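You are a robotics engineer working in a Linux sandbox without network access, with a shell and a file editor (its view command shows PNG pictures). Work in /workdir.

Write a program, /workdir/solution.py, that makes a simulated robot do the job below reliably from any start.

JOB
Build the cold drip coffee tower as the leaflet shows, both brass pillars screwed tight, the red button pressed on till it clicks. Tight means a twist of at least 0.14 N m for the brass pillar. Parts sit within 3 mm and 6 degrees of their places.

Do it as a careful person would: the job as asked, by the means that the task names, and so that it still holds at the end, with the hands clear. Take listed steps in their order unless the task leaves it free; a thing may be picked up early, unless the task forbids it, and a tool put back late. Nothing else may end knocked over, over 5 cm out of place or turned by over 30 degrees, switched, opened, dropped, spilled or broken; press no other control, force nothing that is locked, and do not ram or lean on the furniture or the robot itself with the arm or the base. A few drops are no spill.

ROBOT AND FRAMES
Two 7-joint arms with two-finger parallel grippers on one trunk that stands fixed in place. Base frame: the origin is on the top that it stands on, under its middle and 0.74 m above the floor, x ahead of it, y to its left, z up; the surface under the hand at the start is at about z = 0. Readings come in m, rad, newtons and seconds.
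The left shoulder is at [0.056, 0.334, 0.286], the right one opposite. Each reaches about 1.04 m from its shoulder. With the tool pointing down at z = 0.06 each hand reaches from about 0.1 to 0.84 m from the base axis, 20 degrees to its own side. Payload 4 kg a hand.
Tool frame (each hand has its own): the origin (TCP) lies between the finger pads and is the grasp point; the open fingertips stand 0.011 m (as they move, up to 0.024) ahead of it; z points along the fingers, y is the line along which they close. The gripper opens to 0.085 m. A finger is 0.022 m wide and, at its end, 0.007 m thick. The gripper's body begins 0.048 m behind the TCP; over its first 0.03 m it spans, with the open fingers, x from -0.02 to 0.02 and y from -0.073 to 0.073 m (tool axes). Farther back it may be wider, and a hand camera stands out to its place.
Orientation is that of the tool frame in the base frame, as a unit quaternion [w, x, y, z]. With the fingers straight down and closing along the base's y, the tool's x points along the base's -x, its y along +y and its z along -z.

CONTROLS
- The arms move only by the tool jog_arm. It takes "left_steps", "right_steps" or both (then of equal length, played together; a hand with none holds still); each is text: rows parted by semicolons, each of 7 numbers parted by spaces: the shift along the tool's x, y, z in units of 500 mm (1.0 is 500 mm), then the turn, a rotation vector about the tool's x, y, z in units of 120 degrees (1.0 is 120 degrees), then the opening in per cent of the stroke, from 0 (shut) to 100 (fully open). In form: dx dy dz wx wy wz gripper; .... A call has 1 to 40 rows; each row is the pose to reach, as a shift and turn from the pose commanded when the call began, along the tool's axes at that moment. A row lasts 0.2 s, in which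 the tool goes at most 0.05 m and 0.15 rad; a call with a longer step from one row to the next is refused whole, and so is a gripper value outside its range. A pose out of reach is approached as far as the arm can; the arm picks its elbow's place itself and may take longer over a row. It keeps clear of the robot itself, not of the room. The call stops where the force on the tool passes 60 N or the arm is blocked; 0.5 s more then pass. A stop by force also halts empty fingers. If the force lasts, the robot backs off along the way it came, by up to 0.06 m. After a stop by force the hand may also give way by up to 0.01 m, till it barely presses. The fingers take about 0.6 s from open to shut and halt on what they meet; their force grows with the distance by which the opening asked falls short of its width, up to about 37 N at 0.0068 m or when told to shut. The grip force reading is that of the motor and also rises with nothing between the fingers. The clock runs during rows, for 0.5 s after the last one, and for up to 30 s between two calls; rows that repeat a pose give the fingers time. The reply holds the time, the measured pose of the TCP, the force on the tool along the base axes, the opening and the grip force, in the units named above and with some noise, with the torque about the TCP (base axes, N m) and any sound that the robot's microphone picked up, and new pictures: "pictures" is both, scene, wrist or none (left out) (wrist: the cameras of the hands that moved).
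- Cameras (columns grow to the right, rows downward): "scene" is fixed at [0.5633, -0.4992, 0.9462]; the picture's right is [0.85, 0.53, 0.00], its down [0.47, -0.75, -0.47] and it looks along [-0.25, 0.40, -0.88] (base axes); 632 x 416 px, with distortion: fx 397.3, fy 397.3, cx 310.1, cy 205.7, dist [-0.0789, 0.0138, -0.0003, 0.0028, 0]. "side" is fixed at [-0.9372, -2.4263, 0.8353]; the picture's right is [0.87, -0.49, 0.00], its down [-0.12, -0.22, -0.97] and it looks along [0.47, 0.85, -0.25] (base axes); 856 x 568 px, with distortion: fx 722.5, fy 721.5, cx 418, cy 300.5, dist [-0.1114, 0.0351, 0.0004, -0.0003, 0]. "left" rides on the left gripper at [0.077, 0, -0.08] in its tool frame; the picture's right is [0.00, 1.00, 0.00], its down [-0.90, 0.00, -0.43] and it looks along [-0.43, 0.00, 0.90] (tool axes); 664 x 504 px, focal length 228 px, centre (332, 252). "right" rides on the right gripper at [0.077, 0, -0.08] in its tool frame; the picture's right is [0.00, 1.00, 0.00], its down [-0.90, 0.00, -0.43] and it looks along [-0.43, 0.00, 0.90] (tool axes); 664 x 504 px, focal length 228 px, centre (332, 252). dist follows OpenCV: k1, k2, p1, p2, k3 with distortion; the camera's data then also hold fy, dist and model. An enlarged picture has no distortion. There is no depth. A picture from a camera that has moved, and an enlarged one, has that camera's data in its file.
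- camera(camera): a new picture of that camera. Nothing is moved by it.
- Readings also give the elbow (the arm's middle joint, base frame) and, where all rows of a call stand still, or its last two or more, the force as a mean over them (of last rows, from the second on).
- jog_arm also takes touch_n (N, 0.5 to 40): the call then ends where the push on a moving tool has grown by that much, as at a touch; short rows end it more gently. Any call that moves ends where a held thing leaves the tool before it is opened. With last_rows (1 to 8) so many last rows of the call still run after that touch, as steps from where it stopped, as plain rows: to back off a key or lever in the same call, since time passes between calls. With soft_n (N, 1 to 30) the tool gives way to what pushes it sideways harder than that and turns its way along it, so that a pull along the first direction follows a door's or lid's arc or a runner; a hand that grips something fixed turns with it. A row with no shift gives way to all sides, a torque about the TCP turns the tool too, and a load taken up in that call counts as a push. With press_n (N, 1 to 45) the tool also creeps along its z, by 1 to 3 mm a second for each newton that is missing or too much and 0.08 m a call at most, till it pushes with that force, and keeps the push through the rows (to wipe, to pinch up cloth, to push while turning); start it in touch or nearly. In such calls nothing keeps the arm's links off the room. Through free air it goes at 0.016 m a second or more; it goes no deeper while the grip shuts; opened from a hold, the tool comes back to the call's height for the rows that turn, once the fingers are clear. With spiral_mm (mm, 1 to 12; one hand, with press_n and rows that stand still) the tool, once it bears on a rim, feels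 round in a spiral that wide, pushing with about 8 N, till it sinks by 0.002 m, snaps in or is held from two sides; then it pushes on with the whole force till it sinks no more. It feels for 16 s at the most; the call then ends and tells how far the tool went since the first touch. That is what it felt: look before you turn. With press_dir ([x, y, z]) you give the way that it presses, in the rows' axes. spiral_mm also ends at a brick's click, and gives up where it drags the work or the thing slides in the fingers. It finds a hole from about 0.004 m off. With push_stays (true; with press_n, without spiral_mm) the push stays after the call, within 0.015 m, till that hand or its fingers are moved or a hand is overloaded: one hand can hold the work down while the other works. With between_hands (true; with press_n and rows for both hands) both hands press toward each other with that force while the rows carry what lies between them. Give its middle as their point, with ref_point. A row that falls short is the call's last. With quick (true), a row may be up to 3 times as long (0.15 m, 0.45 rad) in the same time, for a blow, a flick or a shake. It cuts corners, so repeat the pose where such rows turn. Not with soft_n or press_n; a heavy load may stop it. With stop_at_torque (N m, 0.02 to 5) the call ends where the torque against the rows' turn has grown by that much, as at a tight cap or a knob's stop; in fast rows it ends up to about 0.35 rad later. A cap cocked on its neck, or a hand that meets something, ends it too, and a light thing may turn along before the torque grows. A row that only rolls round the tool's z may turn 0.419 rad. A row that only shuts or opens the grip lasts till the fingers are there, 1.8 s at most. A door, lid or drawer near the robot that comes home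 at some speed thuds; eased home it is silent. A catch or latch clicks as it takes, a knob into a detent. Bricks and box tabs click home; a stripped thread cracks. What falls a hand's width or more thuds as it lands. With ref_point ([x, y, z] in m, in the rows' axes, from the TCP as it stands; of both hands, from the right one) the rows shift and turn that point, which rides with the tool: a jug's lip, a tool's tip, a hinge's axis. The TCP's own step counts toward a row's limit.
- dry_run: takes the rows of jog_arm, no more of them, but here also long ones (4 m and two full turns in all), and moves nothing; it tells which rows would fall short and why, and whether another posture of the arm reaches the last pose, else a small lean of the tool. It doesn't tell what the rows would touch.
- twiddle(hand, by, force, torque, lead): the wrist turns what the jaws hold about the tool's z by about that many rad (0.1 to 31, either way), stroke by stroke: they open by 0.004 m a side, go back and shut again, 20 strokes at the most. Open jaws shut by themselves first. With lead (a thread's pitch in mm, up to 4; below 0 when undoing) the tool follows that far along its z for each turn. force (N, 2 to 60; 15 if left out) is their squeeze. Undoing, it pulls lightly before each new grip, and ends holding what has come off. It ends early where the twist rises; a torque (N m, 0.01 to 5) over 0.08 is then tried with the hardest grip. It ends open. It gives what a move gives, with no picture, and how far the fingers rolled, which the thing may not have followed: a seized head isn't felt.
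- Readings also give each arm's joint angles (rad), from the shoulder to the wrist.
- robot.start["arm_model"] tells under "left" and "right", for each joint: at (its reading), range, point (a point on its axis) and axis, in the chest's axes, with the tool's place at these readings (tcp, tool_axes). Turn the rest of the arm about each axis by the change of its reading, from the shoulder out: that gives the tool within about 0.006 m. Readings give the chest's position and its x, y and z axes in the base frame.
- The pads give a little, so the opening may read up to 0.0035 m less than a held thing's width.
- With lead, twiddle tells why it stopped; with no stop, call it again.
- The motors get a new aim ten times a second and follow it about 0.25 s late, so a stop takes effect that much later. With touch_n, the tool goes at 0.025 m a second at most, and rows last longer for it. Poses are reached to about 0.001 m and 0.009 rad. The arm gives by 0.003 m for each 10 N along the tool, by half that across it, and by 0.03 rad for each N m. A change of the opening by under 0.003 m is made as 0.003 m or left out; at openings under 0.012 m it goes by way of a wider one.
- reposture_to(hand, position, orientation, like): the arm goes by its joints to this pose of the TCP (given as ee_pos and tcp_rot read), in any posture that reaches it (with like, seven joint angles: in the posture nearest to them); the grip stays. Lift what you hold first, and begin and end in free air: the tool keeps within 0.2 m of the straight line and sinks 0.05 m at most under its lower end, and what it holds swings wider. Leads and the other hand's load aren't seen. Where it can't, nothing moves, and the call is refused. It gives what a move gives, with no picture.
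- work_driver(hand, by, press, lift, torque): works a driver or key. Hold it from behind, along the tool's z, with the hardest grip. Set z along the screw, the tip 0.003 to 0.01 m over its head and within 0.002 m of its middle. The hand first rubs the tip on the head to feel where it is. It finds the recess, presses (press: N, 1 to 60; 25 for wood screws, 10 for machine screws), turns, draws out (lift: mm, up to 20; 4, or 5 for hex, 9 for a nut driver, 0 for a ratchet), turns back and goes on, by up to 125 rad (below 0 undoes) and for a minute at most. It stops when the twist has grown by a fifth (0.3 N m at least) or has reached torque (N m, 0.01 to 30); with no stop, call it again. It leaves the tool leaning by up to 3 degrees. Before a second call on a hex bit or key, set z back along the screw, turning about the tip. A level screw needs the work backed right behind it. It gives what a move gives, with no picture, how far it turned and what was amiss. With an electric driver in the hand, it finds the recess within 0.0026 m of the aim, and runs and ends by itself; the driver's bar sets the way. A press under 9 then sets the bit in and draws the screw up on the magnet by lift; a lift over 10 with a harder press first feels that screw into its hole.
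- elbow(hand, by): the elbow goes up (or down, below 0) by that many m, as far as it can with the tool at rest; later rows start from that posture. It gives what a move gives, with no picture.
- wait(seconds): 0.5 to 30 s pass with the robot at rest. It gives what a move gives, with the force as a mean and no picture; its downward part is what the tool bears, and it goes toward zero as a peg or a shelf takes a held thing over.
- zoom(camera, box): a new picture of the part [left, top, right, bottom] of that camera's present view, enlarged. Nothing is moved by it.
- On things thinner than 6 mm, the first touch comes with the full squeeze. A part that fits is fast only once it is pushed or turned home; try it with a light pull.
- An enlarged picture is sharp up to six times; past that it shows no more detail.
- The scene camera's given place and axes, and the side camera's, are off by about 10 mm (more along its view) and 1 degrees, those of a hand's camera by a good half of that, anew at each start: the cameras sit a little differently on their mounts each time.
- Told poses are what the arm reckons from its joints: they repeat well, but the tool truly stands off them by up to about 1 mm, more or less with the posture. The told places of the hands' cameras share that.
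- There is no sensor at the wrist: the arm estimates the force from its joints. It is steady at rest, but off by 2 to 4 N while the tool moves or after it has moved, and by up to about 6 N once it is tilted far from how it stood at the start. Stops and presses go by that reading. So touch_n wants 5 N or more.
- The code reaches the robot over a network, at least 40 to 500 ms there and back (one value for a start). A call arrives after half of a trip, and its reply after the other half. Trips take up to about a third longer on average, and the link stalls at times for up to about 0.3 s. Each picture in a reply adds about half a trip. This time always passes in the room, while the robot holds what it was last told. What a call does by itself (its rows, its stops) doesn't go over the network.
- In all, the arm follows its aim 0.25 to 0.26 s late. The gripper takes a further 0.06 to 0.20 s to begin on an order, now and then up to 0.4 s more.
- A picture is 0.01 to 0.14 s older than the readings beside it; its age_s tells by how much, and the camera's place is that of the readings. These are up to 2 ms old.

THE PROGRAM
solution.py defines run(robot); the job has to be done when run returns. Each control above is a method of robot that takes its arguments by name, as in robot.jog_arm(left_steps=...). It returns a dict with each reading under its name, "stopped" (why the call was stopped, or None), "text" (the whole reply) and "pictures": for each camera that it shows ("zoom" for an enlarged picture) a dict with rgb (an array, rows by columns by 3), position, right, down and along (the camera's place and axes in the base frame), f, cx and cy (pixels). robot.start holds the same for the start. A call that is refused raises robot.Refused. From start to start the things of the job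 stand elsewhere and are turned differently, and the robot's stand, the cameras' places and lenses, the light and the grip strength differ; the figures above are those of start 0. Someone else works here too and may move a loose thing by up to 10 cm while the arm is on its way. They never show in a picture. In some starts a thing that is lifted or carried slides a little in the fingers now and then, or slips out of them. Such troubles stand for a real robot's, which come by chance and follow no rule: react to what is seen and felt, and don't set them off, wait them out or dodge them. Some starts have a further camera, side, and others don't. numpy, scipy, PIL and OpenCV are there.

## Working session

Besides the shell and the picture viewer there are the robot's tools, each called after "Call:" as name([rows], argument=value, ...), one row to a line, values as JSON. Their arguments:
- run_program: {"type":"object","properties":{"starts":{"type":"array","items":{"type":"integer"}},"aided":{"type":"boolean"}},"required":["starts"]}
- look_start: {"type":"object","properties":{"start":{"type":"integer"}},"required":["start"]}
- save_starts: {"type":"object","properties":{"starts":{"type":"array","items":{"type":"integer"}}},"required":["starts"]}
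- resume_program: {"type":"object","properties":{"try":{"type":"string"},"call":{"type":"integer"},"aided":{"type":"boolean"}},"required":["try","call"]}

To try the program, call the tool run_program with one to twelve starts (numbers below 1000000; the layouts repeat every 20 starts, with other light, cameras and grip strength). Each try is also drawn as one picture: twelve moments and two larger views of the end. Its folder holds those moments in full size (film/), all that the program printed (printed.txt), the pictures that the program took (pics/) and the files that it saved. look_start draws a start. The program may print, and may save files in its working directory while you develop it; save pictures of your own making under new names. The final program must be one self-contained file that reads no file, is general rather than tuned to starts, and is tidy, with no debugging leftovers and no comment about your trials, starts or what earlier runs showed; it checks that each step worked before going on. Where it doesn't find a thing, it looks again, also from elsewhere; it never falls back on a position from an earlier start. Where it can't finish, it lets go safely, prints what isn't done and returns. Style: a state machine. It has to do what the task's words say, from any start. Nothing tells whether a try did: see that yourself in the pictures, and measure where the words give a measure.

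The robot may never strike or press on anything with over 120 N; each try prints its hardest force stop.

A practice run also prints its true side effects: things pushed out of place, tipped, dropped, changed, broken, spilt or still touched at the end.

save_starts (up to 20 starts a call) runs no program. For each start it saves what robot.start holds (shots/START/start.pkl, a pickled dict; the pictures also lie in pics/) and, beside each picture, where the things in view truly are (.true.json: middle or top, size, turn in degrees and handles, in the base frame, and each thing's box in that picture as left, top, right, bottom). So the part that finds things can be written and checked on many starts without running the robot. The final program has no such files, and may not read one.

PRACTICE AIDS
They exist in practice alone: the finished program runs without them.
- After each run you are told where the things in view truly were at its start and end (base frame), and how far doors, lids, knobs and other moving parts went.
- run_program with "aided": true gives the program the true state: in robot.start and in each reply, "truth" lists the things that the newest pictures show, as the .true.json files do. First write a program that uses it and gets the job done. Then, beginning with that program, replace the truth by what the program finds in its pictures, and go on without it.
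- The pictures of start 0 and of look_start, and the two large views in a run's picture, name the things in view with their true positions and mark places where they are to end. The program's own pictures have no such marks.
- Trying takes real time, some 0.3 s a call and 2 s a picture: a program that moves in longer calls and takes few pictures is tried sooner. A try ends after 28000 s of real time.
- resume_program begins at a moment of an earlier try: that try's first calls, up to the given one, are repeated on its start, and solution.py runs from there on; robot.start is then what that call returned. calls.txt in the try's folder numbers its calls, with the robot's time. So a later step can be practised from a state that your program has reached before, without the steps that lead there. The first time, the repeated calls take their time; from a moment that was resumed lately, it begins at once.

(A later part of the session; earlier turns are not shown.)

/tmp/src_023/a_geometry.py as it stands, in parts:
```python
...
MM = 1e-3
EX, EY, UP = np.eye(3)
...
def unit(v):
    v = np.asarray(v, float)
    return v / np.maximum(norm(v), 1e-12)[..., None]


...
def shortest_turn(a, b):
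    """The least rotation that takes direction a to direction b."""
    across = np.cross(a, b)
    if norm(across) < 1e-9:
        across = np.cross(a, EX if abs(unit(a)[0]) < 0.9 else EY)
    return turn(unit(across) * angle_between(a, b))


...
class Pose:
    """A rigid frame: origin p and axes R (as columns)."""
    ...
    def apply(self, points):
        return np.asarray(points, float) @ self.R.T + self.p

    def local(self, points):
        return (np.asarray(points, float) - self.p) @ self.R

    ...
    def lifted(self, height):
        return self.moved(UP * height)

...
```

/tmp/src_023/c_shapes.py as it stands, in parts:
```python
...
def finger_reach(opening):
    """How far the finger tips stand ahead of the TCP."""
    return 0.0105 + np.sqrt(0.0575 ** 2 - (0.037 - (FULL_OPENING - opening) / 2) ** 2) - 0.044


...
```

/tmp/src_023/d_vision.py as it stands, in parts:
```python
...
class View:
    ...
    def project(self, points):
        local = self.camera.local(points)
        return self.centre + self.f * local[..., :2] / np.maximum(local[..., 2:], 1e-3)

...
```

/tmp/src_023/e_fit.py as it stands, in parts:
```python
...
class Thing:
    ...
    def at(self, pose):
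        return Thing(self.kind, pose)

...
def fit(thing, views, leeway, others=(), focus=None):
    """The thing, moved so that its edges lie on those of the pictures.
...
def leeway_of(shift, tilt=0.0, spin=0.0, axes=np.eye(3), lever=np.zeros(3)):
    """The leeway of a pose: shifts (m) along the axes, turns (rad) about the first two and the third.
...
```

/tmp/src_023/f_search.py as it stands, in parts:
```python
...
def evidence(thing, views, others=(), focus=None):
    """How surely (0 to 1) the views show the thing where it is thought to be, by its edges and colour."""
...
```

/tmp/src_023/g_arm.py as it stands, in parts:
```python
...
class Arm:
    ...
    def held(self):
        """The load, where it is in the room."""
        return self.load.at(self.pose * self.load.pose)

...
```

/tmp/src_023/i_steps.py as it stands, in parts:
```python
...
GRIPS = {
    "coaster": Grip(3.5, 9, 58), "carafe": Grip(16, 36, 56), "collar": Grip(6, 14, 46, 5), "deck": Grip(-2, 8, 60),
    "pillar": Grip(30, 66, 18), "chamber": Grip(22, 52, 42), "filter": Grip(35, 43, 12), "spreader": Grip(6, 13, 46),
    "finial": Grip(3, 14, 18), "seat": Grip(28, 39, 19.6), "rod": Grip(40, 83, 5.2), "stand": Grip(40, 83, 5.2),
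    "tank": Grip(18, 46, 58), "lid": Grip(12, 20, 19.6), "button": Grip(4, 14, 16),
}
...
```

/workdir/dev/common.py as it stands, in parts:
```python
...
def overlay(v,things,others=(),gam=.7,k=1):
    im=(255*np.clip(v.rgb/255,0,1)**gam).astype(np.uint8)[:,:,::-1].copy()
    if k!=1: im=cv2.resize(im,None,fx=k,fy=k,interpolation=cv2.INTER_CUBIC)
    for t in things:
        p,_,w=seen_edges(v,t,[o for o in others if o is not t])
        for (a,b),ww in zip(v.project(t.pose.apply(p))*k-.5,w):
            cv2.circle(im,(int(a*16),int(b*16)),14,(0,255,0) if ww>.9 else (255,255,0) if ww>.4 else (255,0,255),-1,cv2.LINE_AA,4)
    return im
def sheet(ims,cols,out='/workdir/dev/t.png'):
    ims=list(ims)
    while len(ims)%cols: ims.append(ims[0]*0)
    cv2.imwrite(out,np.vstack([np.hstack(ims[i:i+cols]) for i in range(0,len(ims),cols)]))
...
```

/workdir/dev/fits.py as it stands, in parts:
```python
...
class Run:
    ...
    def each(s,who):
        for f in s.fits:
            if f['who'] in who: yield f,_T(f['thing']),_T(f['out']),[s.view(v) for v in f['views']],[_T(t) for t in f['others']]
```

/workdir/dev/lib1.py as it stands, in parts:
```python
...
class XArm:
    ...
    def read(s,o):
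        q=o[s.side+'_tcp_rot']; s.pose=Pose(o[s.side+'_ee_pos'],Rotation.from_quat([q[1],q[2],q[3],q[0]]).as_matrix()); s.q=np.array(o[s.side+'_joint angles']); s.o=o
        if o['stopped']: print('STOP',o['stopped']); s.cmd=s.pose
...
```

View /workdir/dev/t.png

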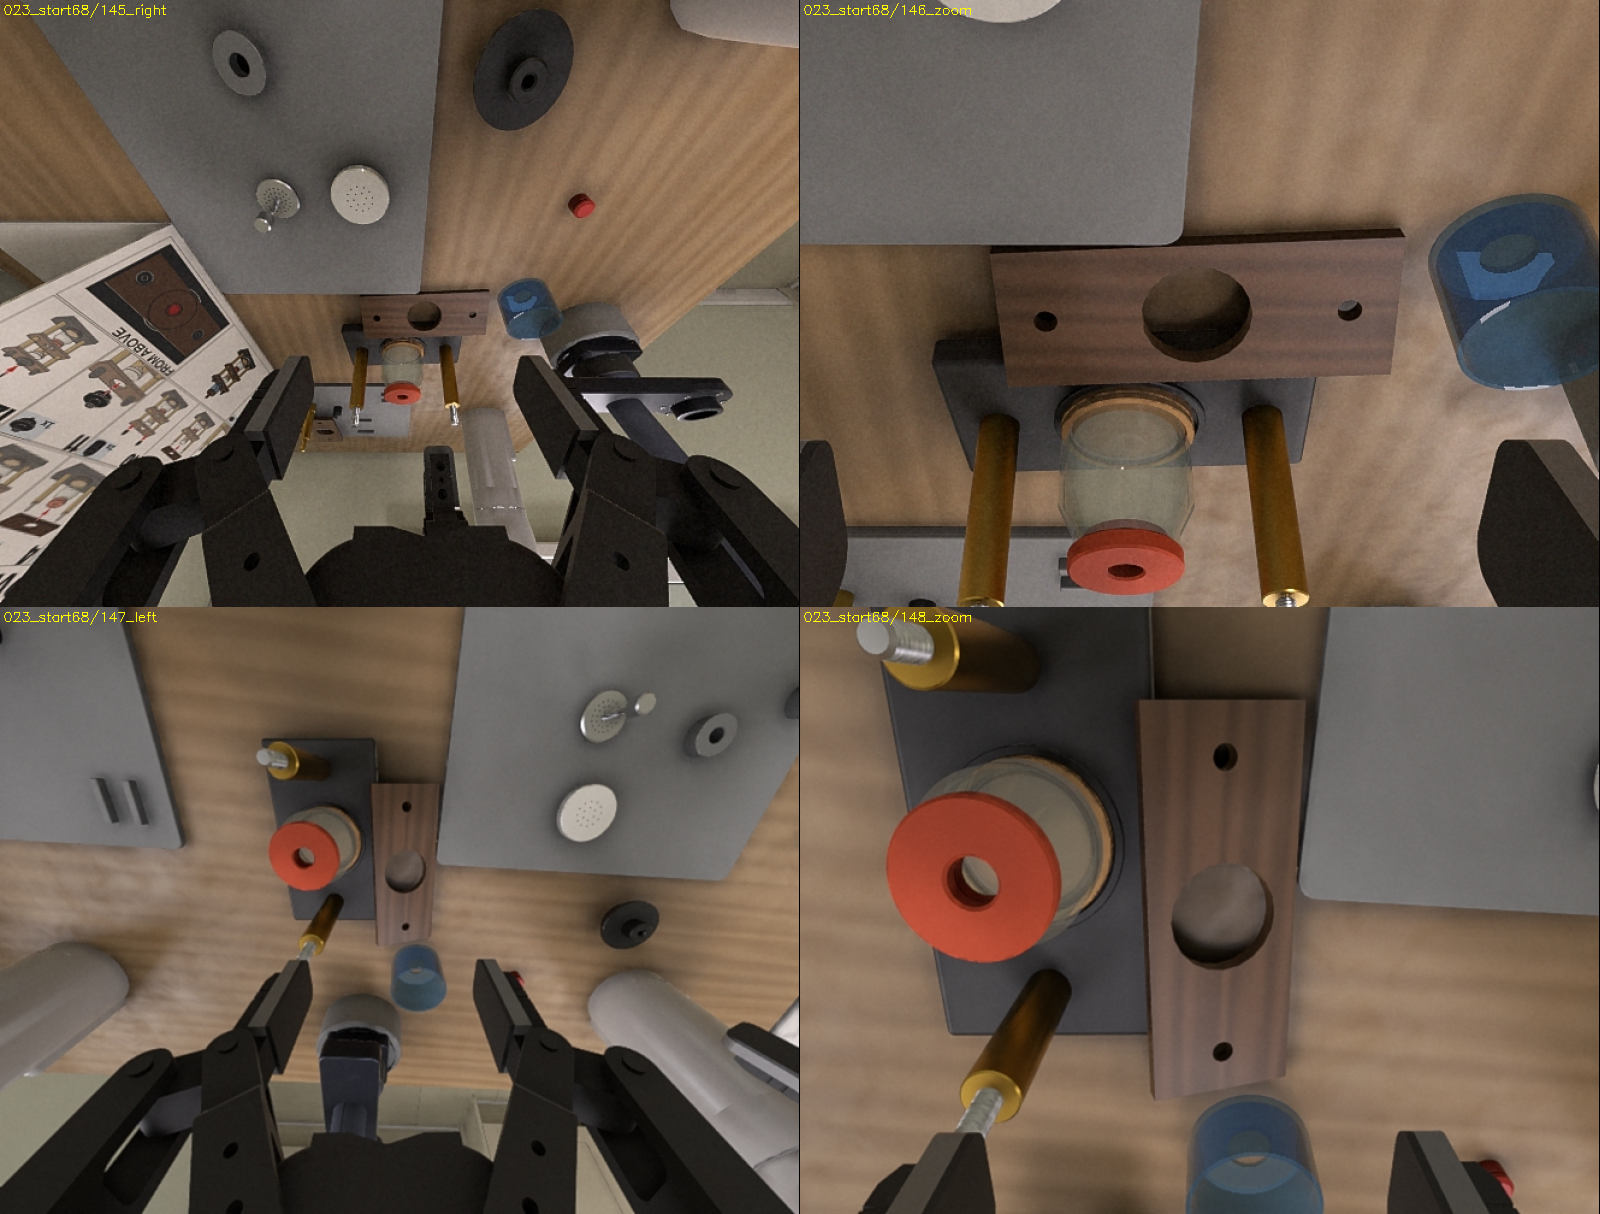

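View /workdir/dev/t2.png

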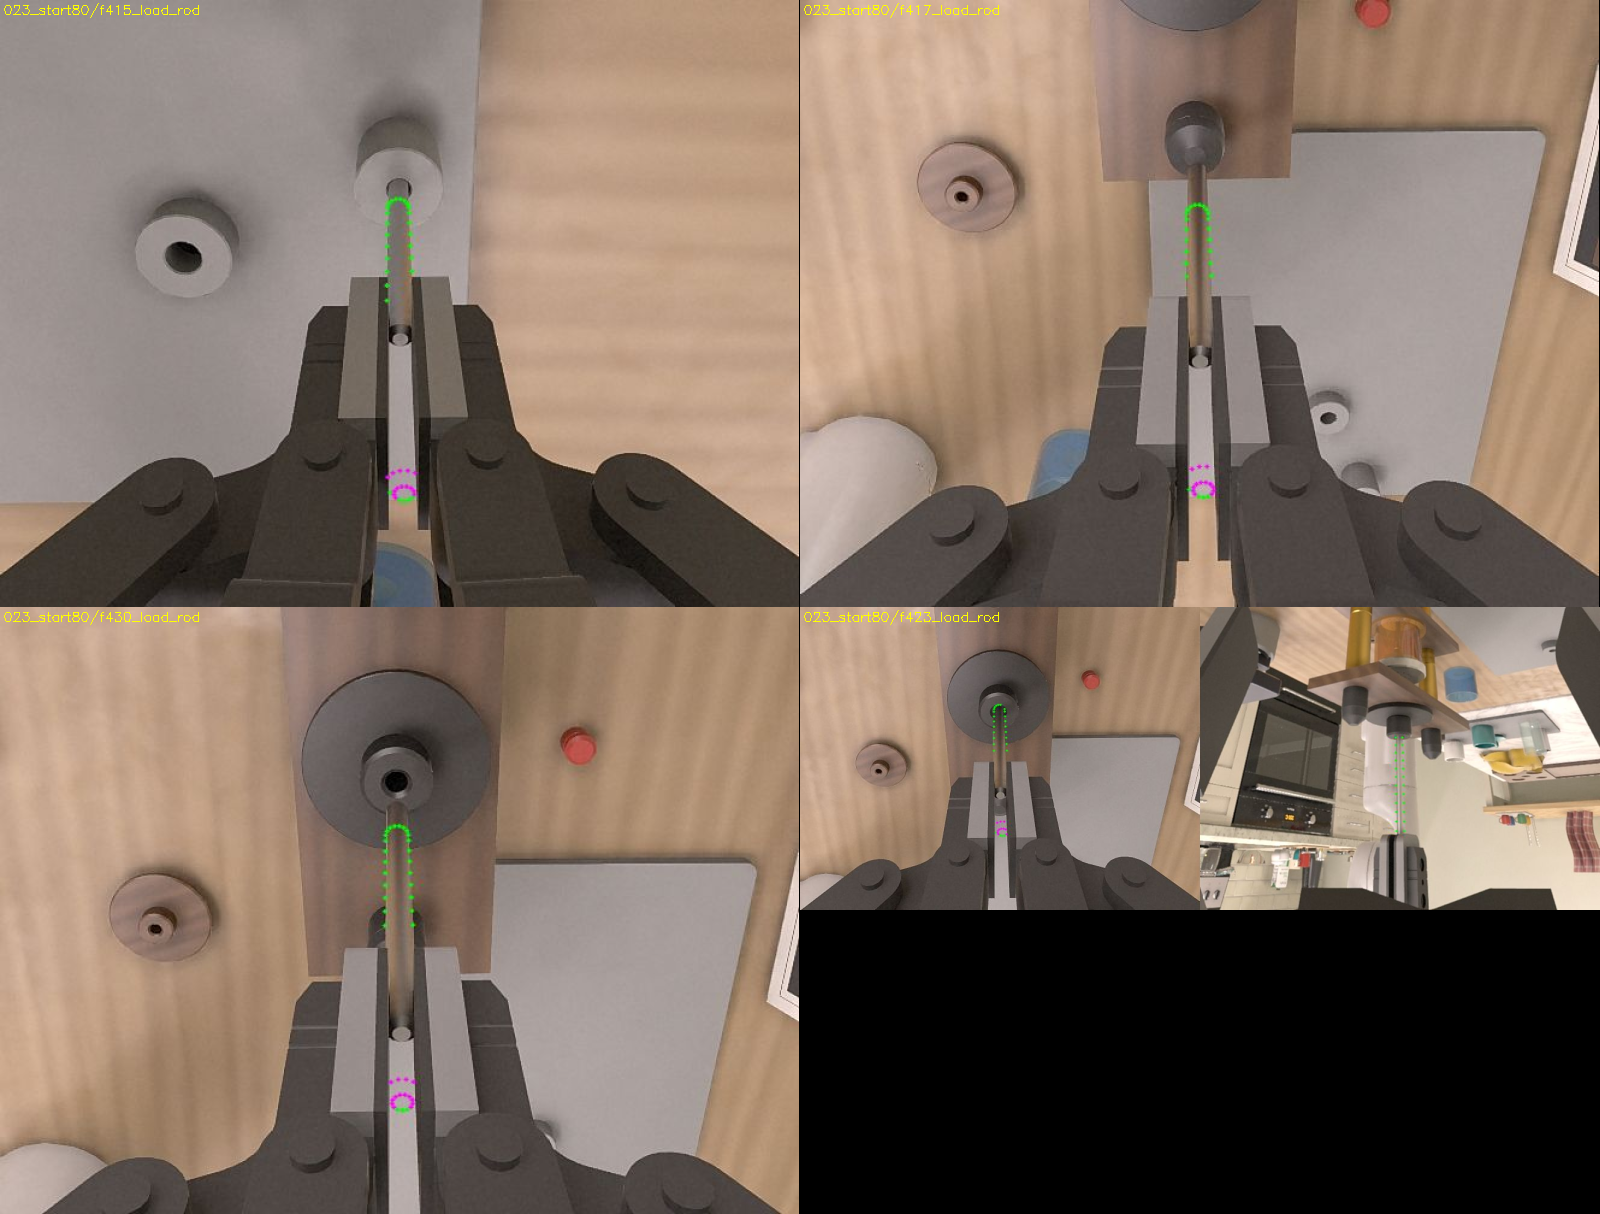

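```bash
cd /workdir; for d in runs/019_* runs/02*; do [ -f $d/log.txt ] || continue; n=$(grep -c '^verify' $d/log.txt); echo "$(basename $d) verifies=$n slid=$(grep -c SLID $d/log.txt) gone=$(grep -c GONE $d/log.txt) slips=$(grep -c '!! Slip' $d/log.txt)"; grep -B1 '!! Slip' $d/log.txt | cut -c1-110; done 2>&1 | grep -v '^--'
```

```text
019_start1 verifies=0 slid=0 gone=0 slips=0
019_start10 verifies=0 slid=0 gone=0 slips=0
019_start11 verifies=0 slid=0 gone=0 slips=0
019_start16 verifies=17 slid=1 gone=0 slips=1
  #118 t246.6 jog_arm {} p[373.8 370.2  72.9] F[-0.4, 2.1, -2.2] w51.2 g0.4  GRIPDIP 24.5->0.4
  !! Slip the deck slipped out of the fingers
019_start2 verifies=6 slid=3 gone=0 slips=0
019_start3 verifies=0 slid=0 gone=0 slips=0
019_start4 verifies=0 slid=0 gone=0 slips=0
019_start5 verifies=17 slid=1 gone=0 slips=0
019_start6 verifies=0 slid=0 gone=0 slips=0
019_start7 verifies=0 slid=0 gone=0 slips=0
019_start8 verifies=0 slid=0 gone=0 slips=0
019_start9 verifies=17 slid=0 gone=0 slips=0
020_start41 verifies=0 slid=0 gone=0 slips=0
020_start43 verifies=0 slid=0 gone=0 slips=0
020_start44 verifies=0 slid=0 gone=0 slips=0
020_start46 verifies=0 slid=0 gone=0 slips=0
020_start47 verifies=0 slid=0 gone=0 slips=0
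020_start48 verifies=0 slid=0 gone=0 slips=0
020_start50 verifies=0 slid=0 gone=0 slips=0
020_start51 verifies=0 slid=0 gone=0 slips=0
021_start52 verifies=0 slid=0 gone=0 slips=0
021_start53 verifies=0 slid=0 gone=0 slips=0
021_start54 verifies=0 slid=0 gone=0 slips=0
021_start55 verifies=0 slid=0 gone=0 slips=0
021_start57 verifies=0 slid=0 gone=0 slips=0
021_start58 verifies=0 slid=0 gone=0 slips=0
021_start59 verifies=0 slid=0 gone=0 slips=0
022_start61 verifies=2 slid=1 gone=0 slips=0
022_start62 verifies=17 slid=4 gone=0 slips=0
022_start63 verifies=17 slid=0 gone=0 slips=0
022_start64 verifies=17 slid=1 gone=0 slips=0
022_start65 verifies=17 slid=0 gone=0 slips=0
022_start66 verifies=17 slid=4 gone=0 slips=0
022_start67 verifies=17 slid=1 gone=0 slips=0
022_start73 verifies=17 slid=1 gone=0 slips=1
  #120 t201.8 jog_arm {} p[306.5 425.3  73.3] F[-0.9, -1.1, -0.4] w50.7 g0.0 stopped in row 3 (left hand): the
  !! Slip the deck slipped out of the fingers
022_start75 verifies=1 slid=0 gone=0 slips=0
022_start77 verifies=17 slid=0 gone=0 slips=0
023_start68 verifies=3 slid=1 gone=0 slips=1
  #120 t204.2 jog_arm {} p[211.6 -32.4 186.1] F[0.1, 0.4, 1.6] w51.7 g0.1 stopped in row 18 (left hand): the h
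  !! Slip the deck slipped out of the fingers
023_start69 verifies=17 slid=0 gone=0 slips=0
023_start70 verifies=17 slid=1 gone=0 slips=0
023_start71 verifies=6 slid=0 gone=0 slips=1
  #148 t255.6 jog_arm {} p[470.1 193.8 217. ] F[-0.2, -1.5, 0.8] w9.9 g0.0 stopped in row 4 (left hand): the h
  !! Slip the pillar slipped out of the fingers
023_start72 verifies=17 slid=0 gone=0 slips=0
023_start74 verifies=17 slid=0 gone=0 slips=0
023_start76 verifies=17 slid=3 gone=0 slips=1
  #422 t896.7 jog_arm {} p[ 313.  -354.2   85.7] F[0.3, 1.6, -1.8] w50.0 g0.1  GRIPDIP 20.0->0.1
  !! Slip the tank slipped out of the fingers
023_start78 verifies=17 slid=0 gone=0 slips=0
023_start79 verifies=17 slid=0 gone=0 slips=0
023_start80 verifies=14 slid=6 gone=0 slips=1
  #144 t226.4 jog_arm {} p[447.1 188.9 101.4] F[-1.0, -1.2, 1.7] w9.7 g0.0 stopped in row 3 (left hand): the h
  !! Slip the pillar slipped out of the fingers
```

```bash
cd /workdir; cat > /tmp/l2.py <<'E'
exec(open('/workdir/dev/fits.py').read())
cv2.setNumThreads(1)
def refit(held,tool,views,others,slides):
    closing = unit(tool.R[:, 1] * [1, 1, 0]); axes = np.column_stack([np.cross(closing, UP), closing, UP])
    pivot=held.pose.apply(UP * (GRIPS[held.kind].tips + 4) * MM); out=[]
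    for slide in slides:
        lee=leeway_of(np.array((.7,.4,2.2))*MM,[.006,.06 if slide else .02],.005*(not held.shape.round),axes,held.middle-pivot)
        seen=fit(held.at(held.pose.lifted(-slide*MM)),views,lee,others)
        tips=seen.pose.local(tool.apply(UP*finger_reach(GRIPS[held.kind].width*MM)))[2]*1000-GRIPS[held.kind].tips
        out.append(f'{tips:.0f}:{evidence(seen,views,others):.2f}'+(str([round(float(evidence(seen,[v],others)),2) for v in views]) if len(views)>1 else ''))
    return out
for r in sys.argv[2:]:
    R=Run(r)
    for f,th,out,vs,oth in R.each(('measure_load',)):
        if th.kind!=sys.argv[1]: continue
        tool=vs[0].tool; now=th.pose.local(tool.apply(UP*finger_reach(GRIPS[th.kind].width*MM)))[2]*1000-GRIPS[th.kind].tips
        print(r,f['n'],' '.join(refit(th,tool,vs,oth,np.r_[0,np.arange(4,GRIPS[th.kind].top-GRIPS[th.kind].tips,7)]-now)))
E
OMP_NUM_THREADS=1 python3 /tmp/l2.py rod 023_start80 023_start69 023_start70 023_start72 023_start74 023_start76 023_start78
```

```text
023_start80 415 0:0.37 6:0.52 8:0.46 19:0.49 25:0.44 31:0.37 39:0.58
023_start80 417 1:0.14 4:0.18 11:0.34 18:0.31 24:0.30 33:0.20 38:0.28
023_start80 423 -0:0.15[0.13, 0.15] 3:0.12[0.05, 0.17] 13:0.20[0.11, 0.27] 20:0.29[0.17, 0.29] 25:0.37[0.23, 0.3] 31:0.24[0.13, 0.24] 40:0.41[0.23, 0.33]
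023_start80 430 0:0.20 5:0.23 12:0.26 18:0.27 25:0.28 35:0.33 37:0.31
023_start80 432 1:0.18 5:0.23 10:0.31 18:0.32 25:0.27 35:0.27 37:0.27
023_start80 438 1:0.27[0.19, 0.21] 3:0.24[0.21, 0.15] 11:0.30[0.27, 0.28] 18:0.29[0.27, 0.26] 27:0.34[0.22, 0.38] 32:0.37[0.22, 0.35] 37:0.39[0.22, 0.35]
023_start80 445 1:0.22 4:0.23 9:0.27 18:0.31 25:0.26 32:0.34 40:0.25
023_start80 447 0:0.15 5:0.18 11:0.25 17:0.31 26:0.29 32:0.32 41:0.32
023_start80 453 -0:0.07[0.12, -0.02] 4:0.11[0.13, 0.06] 11:0.15[0.19, 0.06] 18:0.29[0.31, 0.23] 25:0.26[0.23, 0.22] 32:0.28[0.19, 0.31] 40:0.29[0.22, 0.29]
023_start69 404 -0:0.42 0:0.44 14:0.28 19:0.20 24:0.17 31:0.11 40:0.14
023_start69 406 -1:0.58 -0:0.48 8:0.09 18:0.12 24:0.12 29:0.13 40:0.08
023_start69 414 -0:0.58[0.5, 0.5] -0:0.59[0.5, 0.51] 12:0.37[0.24, 0.38] 17:0.28[0.17, 0.32] 24:0.22[0.11, 0.29] 31:0.31[0.23, 0.33] 38:0.26[0.16, 0.31]
023_start70 397 -1:0.41 -0:0.39 15:0.31 18:0.28 24:0.12 32:0.11 40:0.15
023_start70 399 -1:0.34 -0:0.34 12:0.10 16:0.12 23:0.08 30:0.06 40:0.12
023_start70 408 -0:0.27[0.26, 0.2] -0:0.27[0.26, 0.2] 11:0.16[0.1, 0.09] 16:0.07[0.05, 0.02] 23:0.09[0.05, 0.06] 30:0.06[0.06, 0.01] 38:0.10[0.05, 0.06]
023_start72 396 0:0.46 1:0.48 14:0.33 18:0.31 25:0.17 32:0.11 40:0.16
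023_start72 398 0:0.43 1:0.42 8:0.10 17:0.07 22:0.05 31:0.05 38:0.03
023_start72 405 0:0.38[0.33, 0.27] 1:0.36[0.31, 0.26] 12:0.37[0.32, 0.14] 18:0.25[0.16, 0.17] 24:0.23[0.14, 0.17] 31:0.15[0.14, 0.03] 39:0.21[0.12, 0.16]
023_start74 405 -0:0.34 0:0.35 15:0.25 18:0.21 25:0.11 31:0.06 40:0.15
023_start74 407 1:0.36 1:0.36 6:0.27 17:0.08 24:0.08 31:0.04 38:0.04
023_start74 413 1:0.34[0.2, 0.33] 1:0.34[0.2, 0.32] 11:0.26[0.11, 0.17] 17:0.19[0.07, 0.18] 23:0.21[0.07, 0.23] 30:0.22[0.07, 0.2] 39:0.19[0.06, 0.2]
023_start76 396 -0:0.37 5:0.44 13:0.48 18:0.47 25:0.41 30:0.39 38:0.27
023_start76 398 0:0.14 4:0.18 10:0.18 19:0.27 22:0.27 30:0.21 37:0.08
023_start76 405 -1:0.11[0.21, -0.08] 4:0.15[0.23, -0.02] 11:0.27[0.3, 0.02] 20:0.31[0.29, 0.1] 27:0.44[0.34, 0.3] 34:0.52[0.36, 0.27] 37:0.43[0.27, 0.2]
023_start78 400 0:0.45 1:0.46 16:0.33 19:0.22 25:0.18 31:0.12 40:0.19
023_start78 402 0:0.34 1:0.35 8:0.07 16:0.09 23:0.05 31:0.05 38:0.03
023_start78 409 -0:0.38[0.21, 0.48] -0:0.37[0.2, 0.48] 12:0.34[0.17, 0.36] 18:0.26[0.09, 0.38] 24:0.25[0.08, 0.34] 33:0.26[0.09, 0.37] 41:0.26[0.09, 0.32]
```

```bash
cd /workdir; cat > /tmp/l3.py <<'E'
exec(open('/workdir/dev/fits.py').read())
cv2.setNumThreads(1)
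ims=[]
for r,n,sl in (('023_start80',417,37),('023_start80',430,37),('023_start76',398,30),('023_start69',406,0),('023_start70',408,0),('023_start72',405,0)):
    R=Run(r)
    for f,th,out,vs,oth in R.each(('measure_load',)):
        if f['n']!=n: continue
        tool=vs[0].tool; now=th.pose.local(tool.apply(UP*finger_reach(GRIPS[th.kind].width*MM)))[2]*1000-GRIPS[th.kind].tips
        closing = unit(tool.R[:, 1] * [1, 1, 0]); axes = np.column_stack([np.cross(closing, UP), closing, UP])
        pivot=th.pose.apply(UP * (GRIPS[th.kind].tips + 4) * MM)
        lee=leeway_of(np.array((.7,.4,2.2))*MM,[.006,.06],0,axes,th.middle-pivot)
        seen=fit(th.at(th.pose.lifted(-(sl-now)*MM)),vs,lee,oth)
        im=overlay(vs[0],[seen],oth,k=2); c=int(vs[0].project(seen.middle)[0]*2)
        ims.append(im[150:900,c-130:c+130])
sheet(ims,6)
E
OMP_NUM_THREADS=1 python3 /tmp/l3.py
```

```text
(no output)
```

View /workdir/dev/t.png

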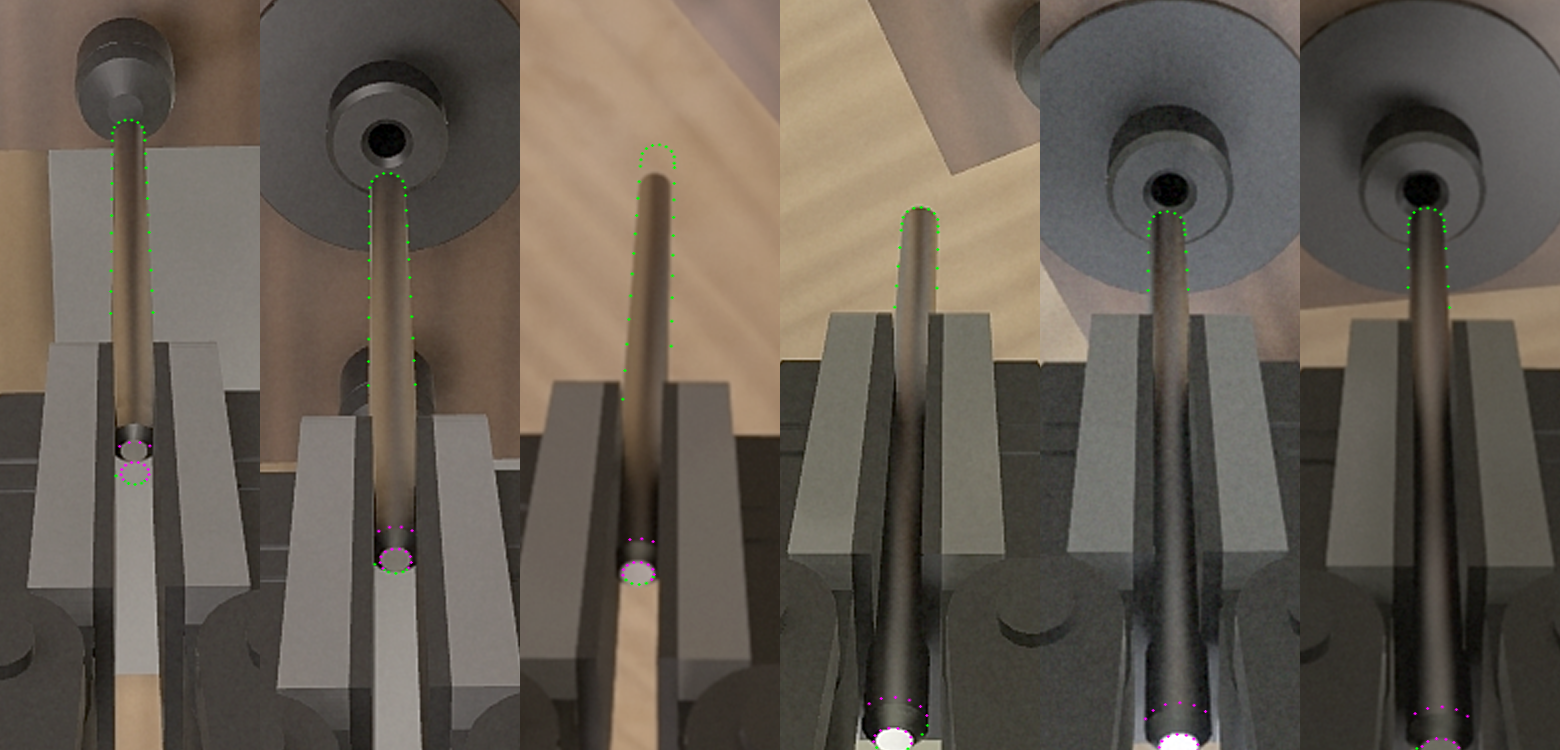

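```bash
cd /workdir; grep -h SLID runs/019_*/log.txt runs/02[23]*/log.txt | grep -v rod | cut -c1-200; for k in pillar chamber tank carafe; do OMP_NUM_THREADS=1 python3 /tmp/l2.py $k 023_start80 023_start76 022_start62 022_start66 | sed 's/\[[^]]*\]//g' > /tmp/l2_$k.txt & [ $k = chamber ] && wait; done; wait; for k in pillar chamber tank carafe; do echo $k; cat /tmp/l2_$k.txt; done
```

```text
  load#74 carafe[134.1  71.4 145.4] lean[-0.1  0.1] tool-d[-0.2  0.   9.9] -0.3:[0.13] -5.5:[0.21] -9.9:[0.37] -14.4:[0.25] SLID
  load#313 chamber[ 479.7 -250.6   14.3] lean[ 0.7 -0.2] tool-d[-0.   0.6 20.8] -0.3:[0.08] -4.3:[0.13] -15.0:[0.26] -20.8:[0.57] SLID
  load#520 chamber[ 480.1 -251.1   35.2] lean[-0.   0.1] tool-d[0.3 0.3 5. ] -0.4:[0.23] -5.0:[0.56] -6.7:[0.41] -19.6:[0.16] SLID
  load#338 finial[345.1  74.8 205. ] lean[0.4 0.3] tool-d[ 1.4  0.1 -2.7] 2.7:[0.24, 0.46] -1.3:[0.72, -0.03] -8.1:[-0.01, 0.03] -18.5:[0.07, 0.0] SLID
  load#43 coaster[205.1  54.3 151.4] lean[-0.1 -0.1] tool-d[-1.6  0.1  8.7] 0.0:[0.39] -4.9:[0.39] -8.8:[0.5] -17.0:[0.33] SLID
  load#225 chamber[188.5  54.7 112.3] lean[ 0.1 -0.2] tool-d[ 0.6 -0.1  4.8] -4.8:[0.44, 0.44] -4.9:[0.46, 0.43] -5.0:[0.48, 0.42] -18.7:[0.14, 0.13] SLID
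  load#305 deck[191.8  48.7 197.5] lean[0.2 0.2] yaw 1.6 tool-d[1.8 0.2 5.9] -5.9:[0.77, 0.78] -5.9:[0.77, 0.78] -6.0:[0.77, 0.78] -14.3:[0.11, 0.08] SLID
  load#473 lid[185.9  -9.7 287.4] lean[0.2 0.8] tool-d[-0.2  0.3  3.6] -0.4:[0.27] -3.6:[0.36] -5.6:[0.32] -20.9:[0.06] SLID
  load#480 lid[190.9  53.6 260.8] lean[-0.2 -0.4] tool-d[ 1.2  0.4 -2.9] 2.9:[0.36, 0.28] 1.0:[0.41, 0.18] -9.2:[0.12, 0.05] -17.9:[0.09, 0.0] SLID
  load#371 chamber[208.8 103.5 109.7] lean[-0.   0.2] tool-d[-0.2  0.2  3. ] -3.0:[0.29, 0.39] -3.1:[0.29, 0.38] -7.5:[0.16, 0.07] -18.3:[0.1, 0.12] SLID
  load#279 chamber[232.1 137.3 222.9] lean[-0.6  0.6] tool-d[-1.3 -0.1  6.3] -0.5:[0.38] -4.9:[0.58] -6.4:[0.58] -14.2:[0.26] SLID
  load#358 deck[232.2  64.2 234.1] lean[0.5 0. ] yaw -23.4 tool-d[0.3 0.7 3.9] -0.6:[0.32] -3.9:[0.56] -9.4:[0.17] -19.0:[0.08] SLID
  load#489 tank[344.2 107.7 273.1] lean[-0.8 -0.1] tool-d[-2.9 -0.4 18.6] 0.1:[0.14] -2.7:[0.19] -13.2:[0.22] -18.8:[0.37] SLID
  load#495 tank[285.8 108.8 204.4] lean[-0.7 -0.1] tool-d[-1.4 -0.2  3.4] -3.5:[0.51, 0.39] -3.6:[0.55, 0.44] -8.2:[0.36, 0.13] -21.9:[0.34, 0.05] SLID
  load#381 seat[277.4 102.7 233.2] lean[0.1 0. ] tool-d[-1.7 -0.3  6.9] -0.1:[0.3] -4.7:[0.37] -7.0:[0.37] -18.5:[0.2] SLID
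  load#303 deck[173.7 133.9 232.3] lean[-0.1 -0.6] yaw -86.0 tool-d[0.3 1.1 4.3] -0.1:[0.18] -4.3:[0.61] -7.0:[0.41] -15.4:[0.13] SLID
  load#95 collar[286.5  -8.6 150.1] lean[-0.2  0.3] tool-d[-0.8 -0.2  5.9] -0.5:[0.25] -4.6:[0.47] -5.9:[0.53] -14.6:[0.03] SLID
  load#427 tank[190.1  63.6 285.5] lean[ 0.5 -0.4] tool-d[ 0.2 -0.1  6.4] 0.3:[0.19] -6.4:[0.66] -7.4:[0.62] -19.5:[0.2] SLID
  load#333 finial[251.5  37.8 217.7] lean[ 0.3 -0.1] tool-d[ 0.2 -0.2 12.6] 0.0:[0.15] -1.4:[0.15] -12.6:[0.65] -14.1:[0.64] SLID
pillar
023_start80 161 0:0.50 0:0.51 7:0.27 16:0.16 25:0.13 32:0.20
023_start80 163 1:0.38 1:0.40 7:0.22 15:0.07 25:0.04 32:0.07
023_start80 169 -0:0.62 -0:0.62 6:0.33 19:0.18 23:0.17 30:0.17
023_start80 191 -0:0.64 0:0.62 7:0.26 16:0.21 25:0.16 31:0.24
023_start80 193 0:0.45 1:0.50 7:0.28 17:0.13 25:0.10 32:0.14
023_start80 200 -1:0.47 -1:0.46 6:0.27 14:0.13 20:0.12 33:0.11
023_start76 147 1:0.52 1:0.52 8:0.24 17:0.17 26:0.14 33:0.19
023_start76 149 0:0.33 1:0.33 8:0.17 17:0.11 25:0.10 29:0.07
023_start76 156 -0:0.56 -0:0.56 6:0.23 20:0.13 21:0.19 29:0.15
023_start76 177 -0:0.71 0:0.71 8:0.25 16:0.15 26:0.18 32:0.23
023_start76 179 -0:0.40 0:0.40 8:0.11 16:0.06 25:0.04 33:0.08
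023_start76 185 -0:0.47 -0:0.48 8:0.21 19:0.11 25:0.09 32:0.15
022_start62 161 -1:0.21 1:0.16 11:0.05 17:0.08 26:0.07 31:0.10
022_start62 163 2:0.51 2:0.51 8:0.25 16:0.13 25:0.12 33:0.11
022_start62 169 1:0.47 1:0.48 8:0.29 16:0.14 25:0.13 31:0.16
022_start62 189 0:0.59 1:0.58 8:0.14 16:0.06 26:0.14 30:0.16
022_start62 191 0:0.18 3:0.15 10:0.06 17:0.03 25:0.08 32:0.10
022_start62 197 0:0.31 0:0.33 6:0.06 22:0.08 23:0.05 30:0.08
022_start66 218 1:0.71 1:0.71 8:0.32 17:0.16 26:0.14 31:0.22
022_start66 220 1:0.63 1:0.63 8:0.29 17:0.16 25:0.12 30:0.11
022_start66 226 -0:0.58 -0:0.58 8:0.31 14:0.18 24:0.19 26:0.24
022_start66 247 1:0.74 1:0.75 8:0.36 18:0.22 26:0.23 32:0.29
022_start66 249 1:0.47 1:0.47 8:0.23 16:0.11 26:0.14 33:0.15
022_start66 255 0:0.50 0:0.49 8:0.23 17:0.11 26:0.18 33:0.14
chamber
023_start80 223 0:0.55 0:0.55 6:0.16 16:0.14 23:0.13
023_start80 227 0:0.49 1:0.49 7:0.14 16:0.16 21:0.10
023_start80 233 -0:0.46 -0:0.46 11:0.16 17:0.13 27:0.16
023_start76 209 1:0.58 1:0.58 6:0.34 16:0.22 23:0.21
023_start76 212 1:0.55 2:0.51 6:0.33 17:0.21 24:0.16
023_start76 218 1:0.45 1:0.46 12:0.11 17:0.09 27:0.14
022_start62 217 -0:0.33 1:0.43 6:0.12 17:0.06 26:0.06
022_start62 219 1:0.53 2:0.49 7:0.21 18:0.07 23:0.03
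022_start62 225 5:0.44 5:0.44 6:0.44 19:0.14 23:0.14
022_start66 277 1:0.58 2:0.50 6:0.43 16:0.16 24:0.15
022_start66 279 4:0.42 5:0.57 7:0.59 13:0.31 23:0.23
022_start66 286 5:0.35 6:0.49 6:0.48 19:0.17 22:0.18
tank
023_start76 439 -0:0.63 0:0.64 8:0.20 14:0.15 24:0.13
023_start76 441 0:0.56 1:0.54 9:0.15 15:0.12 25:0.12
023_start76 447 -1:0.50 -0:0.51 9:0.16 21:0.19 25:0.18
022_start62 440 0:0.60 1:0.63 8:0.10 17:0.08 23:0.10
022_start62 443 1:0.25 2:0.21 11:0.03 16:0.06 26:0.05
022_start62 449 1:0.53 1:0.53 6:0.11 22:0.14 26:0.15
022_start66 487 1:0.59 2:0.65 5:0.40 16:0.16 24:0.14
022_start66 489 -2:0.18 4:0.19 12:0.24 19:0.30 24:0.40
022_start66 495 -1:0.20 8:0.18 11:0.20 23:0.50 24:0.52
carafe
023_start80 66 -1:0.47 -0:0.40 11:0.13 19:0.08
023_start80 68 -1:0.45 -0:0.43 10:0.13 18:0.16
023_start80 74 -2:0.49 -2:0.49 12:0.16 18:0.18
023_start76 68 0:0.55 1:0.52 7:0.26 16:0.14
023_start76 70 0:0.45 1:0.43 8:0.22 17:0.15
023_start76 76 1:0.53 1:0.52 14:0.26 19:0.23
022_start62 73 0:0.52 1:0.42 8:0.24 16:0.15
022_start62 75 1:0.38 1:0.32 9:0.18 16:0.07
022_start62 81 -0:0.44 -0:0.46 10:0.18 19:0.15
022_start66 138 0:0.49 0:0.47 8:0.15 15:0.10
022_start66 140 -0:0.52 0:0.52 9:0.12 14:0.07
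022_start66 146 -1:0.41 -1:0.41 14:0.16 19:0.19
```

```bash
cd /workdir; cat > /tmp/l4.py <<'E'
exec(open('/workdir/dev/fits.py').read())
cv2.setNumThreads(1)
def by_ends(rod,views,axes,others):
    head,foot=(UP*rod.shape.height,0.004),(np.zeros(3),0.004)
    rod=fit(rod,views[:1],leeway_of(np.array([.3,.3,2.2])*MM,axes=axes),others,head)
    sure=evidence(rod,views[:1],others,head)
    end=fit(rod,views,leeway_of(np.array([3,.5,.7])*MM,axes=axes),others,foot)
    axis=rod.pose.apply(head[0])-end.pose.p
    return rod.at(Pose(end.pose.p,shortest_turn(rod.pose.axis,axis)@rod.pose.R)),sure,evidence(end,views,others,foot)
for r in sys.argv[1:]:
    R=Run(r)
    for f,th,out,vs,oth in R.each(('measure_load',)):
        if th.kind!='rod': continue
        tool=vs[0].tool; tips=tool.apply(UP*finger_reach(GRIPS[th.kind].width*MM)); now=th.pose.local(tips)[2]*1000-GRIPS[th.kind].tips
        closing = unit(tool.R[:, 1] * [1, 1, 0]); axes = np.column_stack([np.cross(closing, UP), closing, UP]); o=[]
        for s in np.r_[0,np.arange(4,43,7)]-now:
            t,a,b=by_ends(th.at(th.pose.lifted(-s*MM)),vs,axes,oth)
            o.append((a+b,f'{t.pose.local(tips)[2]*1000-40:.0f}:{a:.2f}/{b:.2f}',t))
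        t=max(o,key=lambda x:x[0])[2]
        print(r[9:],f['n'],len(vs),' '.join(x[1] for x in o),'->',np.round((t.pose.p-tips)@axes*1000,1),np.round(np.degrees(t.pose.axis@axes)[:2],1))
E
OMP_NUM_THREADS=1 python3 /tmp/l4.py 023_start80 023_start69 023_start70 023_start72 023_start74 023_start76 023_start78 023_start79
```

```text
80 415 1 2:0.16/0.09 4:0.21/0.35 7:0.19/0.68 19:-0.05/0.32 26:-0.02/0.00 32:0.02/0.00 40:0.37/0.00 -> [ -5.6  -0.5 -46.7] [4.1 0. ]
80 417 1 -3:-0.05/-0.01 6:-0.04/0.04 12:0.24/0.05 17:0.06/0.06 25:-0.05/0.22 33:-0.00/0.25 39:0.20/0.24 -> [  1.1   0.8 -78.6] [-0.9 -0.1]
80 423 2 -0:-0.08/-0.27 3:-0.11/-0.10 12:-0.09/0.17 19:-0.07/0.44 29:-0.08/0.00 32:0.11/0.00 39:0.23/0.00 -> [ -1.4   0.9 -59.3] [0.8 0.1]
80 430 1 0:0.00/-0.01 5:-0.01/0.03 13:0.02/0.05 19:0.05/0.39 26:-0.00/0.33 36:0.18/0.32 36:0.06/0.32 -> [  0.1   0.7 -75.8] [ 0.2 -0.1]
80 432 1 -0:0.00/0.01 4:0.04/0.01 10:0.20/-0.01 18:0.11/0.05 24:-0.02/0.17 36:0.15/0.17 36:0.12/0.18 -> [  0.3   0.7 -76.1] [0.3 0.1]
80 438 2 -1:0.00/0.08 4:-0.01/-0.16 12:-0.06/-0.01 17:-0.06/0.11 25:-0.10/0.19 35:0.17/0.00 36:0.05/0.00 -> [  0.2   1.  -75.5] [0.1 0.1]
80 445 1 -0:0.00/0.04 4:0.00/0.06 10:0.00/0.05 18:0.02/0.04 26:-0.01/0.21 31:0.14/0.26 43:-0.12/0.23 -> [ -5.3   0.7 -71.2] [ 2.9 -0. ]
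80 447 1 -0:0.00/0.01 4:-0.03/0.03 8:0.14/0.02 17:0.08/0.00 27:0.03/0.37 32:0.05/0.39 35:-0.03/0.40 -> [ -4.2   0.2 -71.8] [2.5 0.1]
80 453 2 0:0.00/-0.09 4:0.00/-0.12 11:0.00/-0.04 18:0.07/0.13 24:0.03/-0.05 32:0.01/0.22 38:-0.17/0.34 -> [ -4.5   0.6 -71.6] [2.5 0.1]
69 404 1 -0:0.19/0.57 0:0.05/0.60 11:-0.31/0.58 19:-0.25/0.00 23:-0.23/0.00 31:-0.23/0.00 42:-0.21/0.00 -> [  0.2  -0.8 -39.8] [-0.3 -0.1]
69 406 1 -0:0.26/0.66 0:0.06/0.66 10:-0.27/0.70 19:-0.20/0.08 26:-0.15/0.07 30:-0.16/0.07 42:0.01/0.05 -> [ -0.4  -0.4 -39.6] [-0.4  0.1]
69 414 2 -1:0.53/0.49 -1:0.36/0.49 12:-0.29/0.00 19:-0.22/0.00 26:-0.19/0.00 31:-0.22/0.00 43:-0.08/0.00 -> [ -0.3  -0.3 -39.5] [-0.4  0.2]
70 397 1 -1:0.35/0.57 -1:0.27/0.57 12:-0.24/0.75 18:-0.19/0.00 24:-0.23/0.00 31:-0.31/0.00 41:-0.28/0.00 -> [  0.3  -0.9 -39.2] [-0.4  0.2]
70 399 1 -1:0.36/0.43 -1:0.35/0.43 7:-0.16/0.42 16:-0.15/0.40 26:-0.13/0.09 32:-0.18/-0.04 43:-0.00/0.00 -> [ -0.9  -0.5 -39.4] [-0.2 -0.1]
70 408 2 -0:0.30/0.25 -0:0.30/0.24 11:-0.19/0.00 19:-0.18/0.00 23:-0.19/0.00 32:-0.22/0.00 43:-0.23/0.00 -> [ -0.7  -0.5 -39.6] [-0.3 -0.2]
72 396 1 1:0.40/0.62 1:0.40/0.62 10:-0.21/0.66 17:-0.35/0.70 27:-0.27/0.00 30:-0.26/0.00 42:-0.17/0.00 -> [  0.3   1.  -40.6] [-0.1  0. ]
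72 398 1 1:0.32/0.54 1:0.31/0.56 13:-0.24/0.61 16:-0.25/0.60 26:-0.25/0.03 31:-0.21/0.03 41:-0.18/0.00 -> [  1.1  -0.1 -40.6] [-0.1  0.1]
72 405 2 0:0.25/0.36 0:0.25/0.36 10:-0.25/0.66 18:-0.25/0.00 24:-0.23/0.00 32:-0.27/0.00 41:-0.24/0.00 -> [  0.8   0.3 -40.5] [-0.1 -0.3]
74 405 1 -0:0.20/0.53 -0:0.20/0.53 8:-0.28/0.67 16:-0.26/0.71 27:-0.27/0.00 34:-0.29/0.00 43:-0.17/0.00 -> [  0.5  -0.8 -39.8] [-0.3  0.2]
74 407 1 1:0.36/0.49 1:0.35/0.49 10:-0.18/0.48 19:-0.17/-0.00 23:-0.22/-0.01 30:-0.20/0.02 41:-0.11/0.03 -> [ -0.2  -0.7 -40.8] [-0.4  0.2]
74 413 2 1:0.26/0.28 1:0.26/0.28 15:-0.12/0.00 16:-0.16/0.00 22:-0.15/0.00 32:-0.15/0.00 42:-0.14/0.00 -> [ -0.4  -0.4 -40.8] [-0. -0.]
76 396 1 0:0.10/0.17 5:0.23/0.58 11:0.03/0.58 19:-0.10/0.00 28:0.34/0.00 28:0.22/0.00 42:-0.27/0.00 -> [ -5.7  -0.1 -44.3] [4.4 0.1]
76 398 1 -0:0.00/0.07 6:0.01/0.26 10:0.09/0.29 17:0.03/0.34 24:0.11/0.35 30:0.11/0.35 42:-0.02/-0.02 -> [  2.3  -0.9 -64.2] [-1.3  0.3]
76 405 2 0:0.00/-0.00 4:0.00/-0.06 11:0.07/0.04 21:-0.10/0.34 28:0.11/0.53 29:0.18/0.37 42:-0.17/0.00 -> [ -2.5  -0.8 -67.9] [ 1.9 -0.3]
78 400 1 0:0.45/0.58 0:0.45/0.58 12:-0.29/0.79 17:-0.29/0.79 25:-0.33/0.00 32:-0.37/0.00 43:-0.27/0.00 -> [  0.9   0.9 -40.4] [ 0.1 -0. ]
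78 402 1 0:0.25/0.49 0:0.26/0.49 13:-0.15/0.52 18:-0.17/0.53 27:-0.11/0.05 31:-0.13/0.03 44:-0.01/0.03 -> [  1.5  -0.  -40.4] [ 0.1 -0.1]
78 409 2 1:0.21/0.40 1:0.18/0.40 10:-0.16/0.75 19:-0.18/0.00 22:-0.15/0.00 33:-0.18/0.00 42:-0.09/0.00 -> [ -3.3  -0.2 -41.1] [ 2.9 -0.1]
79 393 1 -1:0.52/0.61 -0:0.51/0.61 12:-0.28/0.75 17:-0.22/0.77 26:-0.25/0.00 32:-0.31/0.00 41:-0.16/0.00 -> [  0.6  -0.6 -39.4] [-0.5 -0.2]
79 395 1 -1:0.11/0.44 -1:0.09/0.43 11:-0.15/0.42 20:-0.10/0.05 29:-0.13/-0.02 34:-0.11/0.01 41:-0.09/0.04 -> [  0.4  -0.1 -39.2] [-0.6  0.2]
79 403 2 0:0.14/0.09 0:0.12/0.13 13:-0.13/0.00 16:-0.13/0.00 28:-0.13/0.00 33:-0.13/0.00 42:-0.12/0.00 -> [ -4.5   0.7 -39.9] [ 3.2 -0.4]
```

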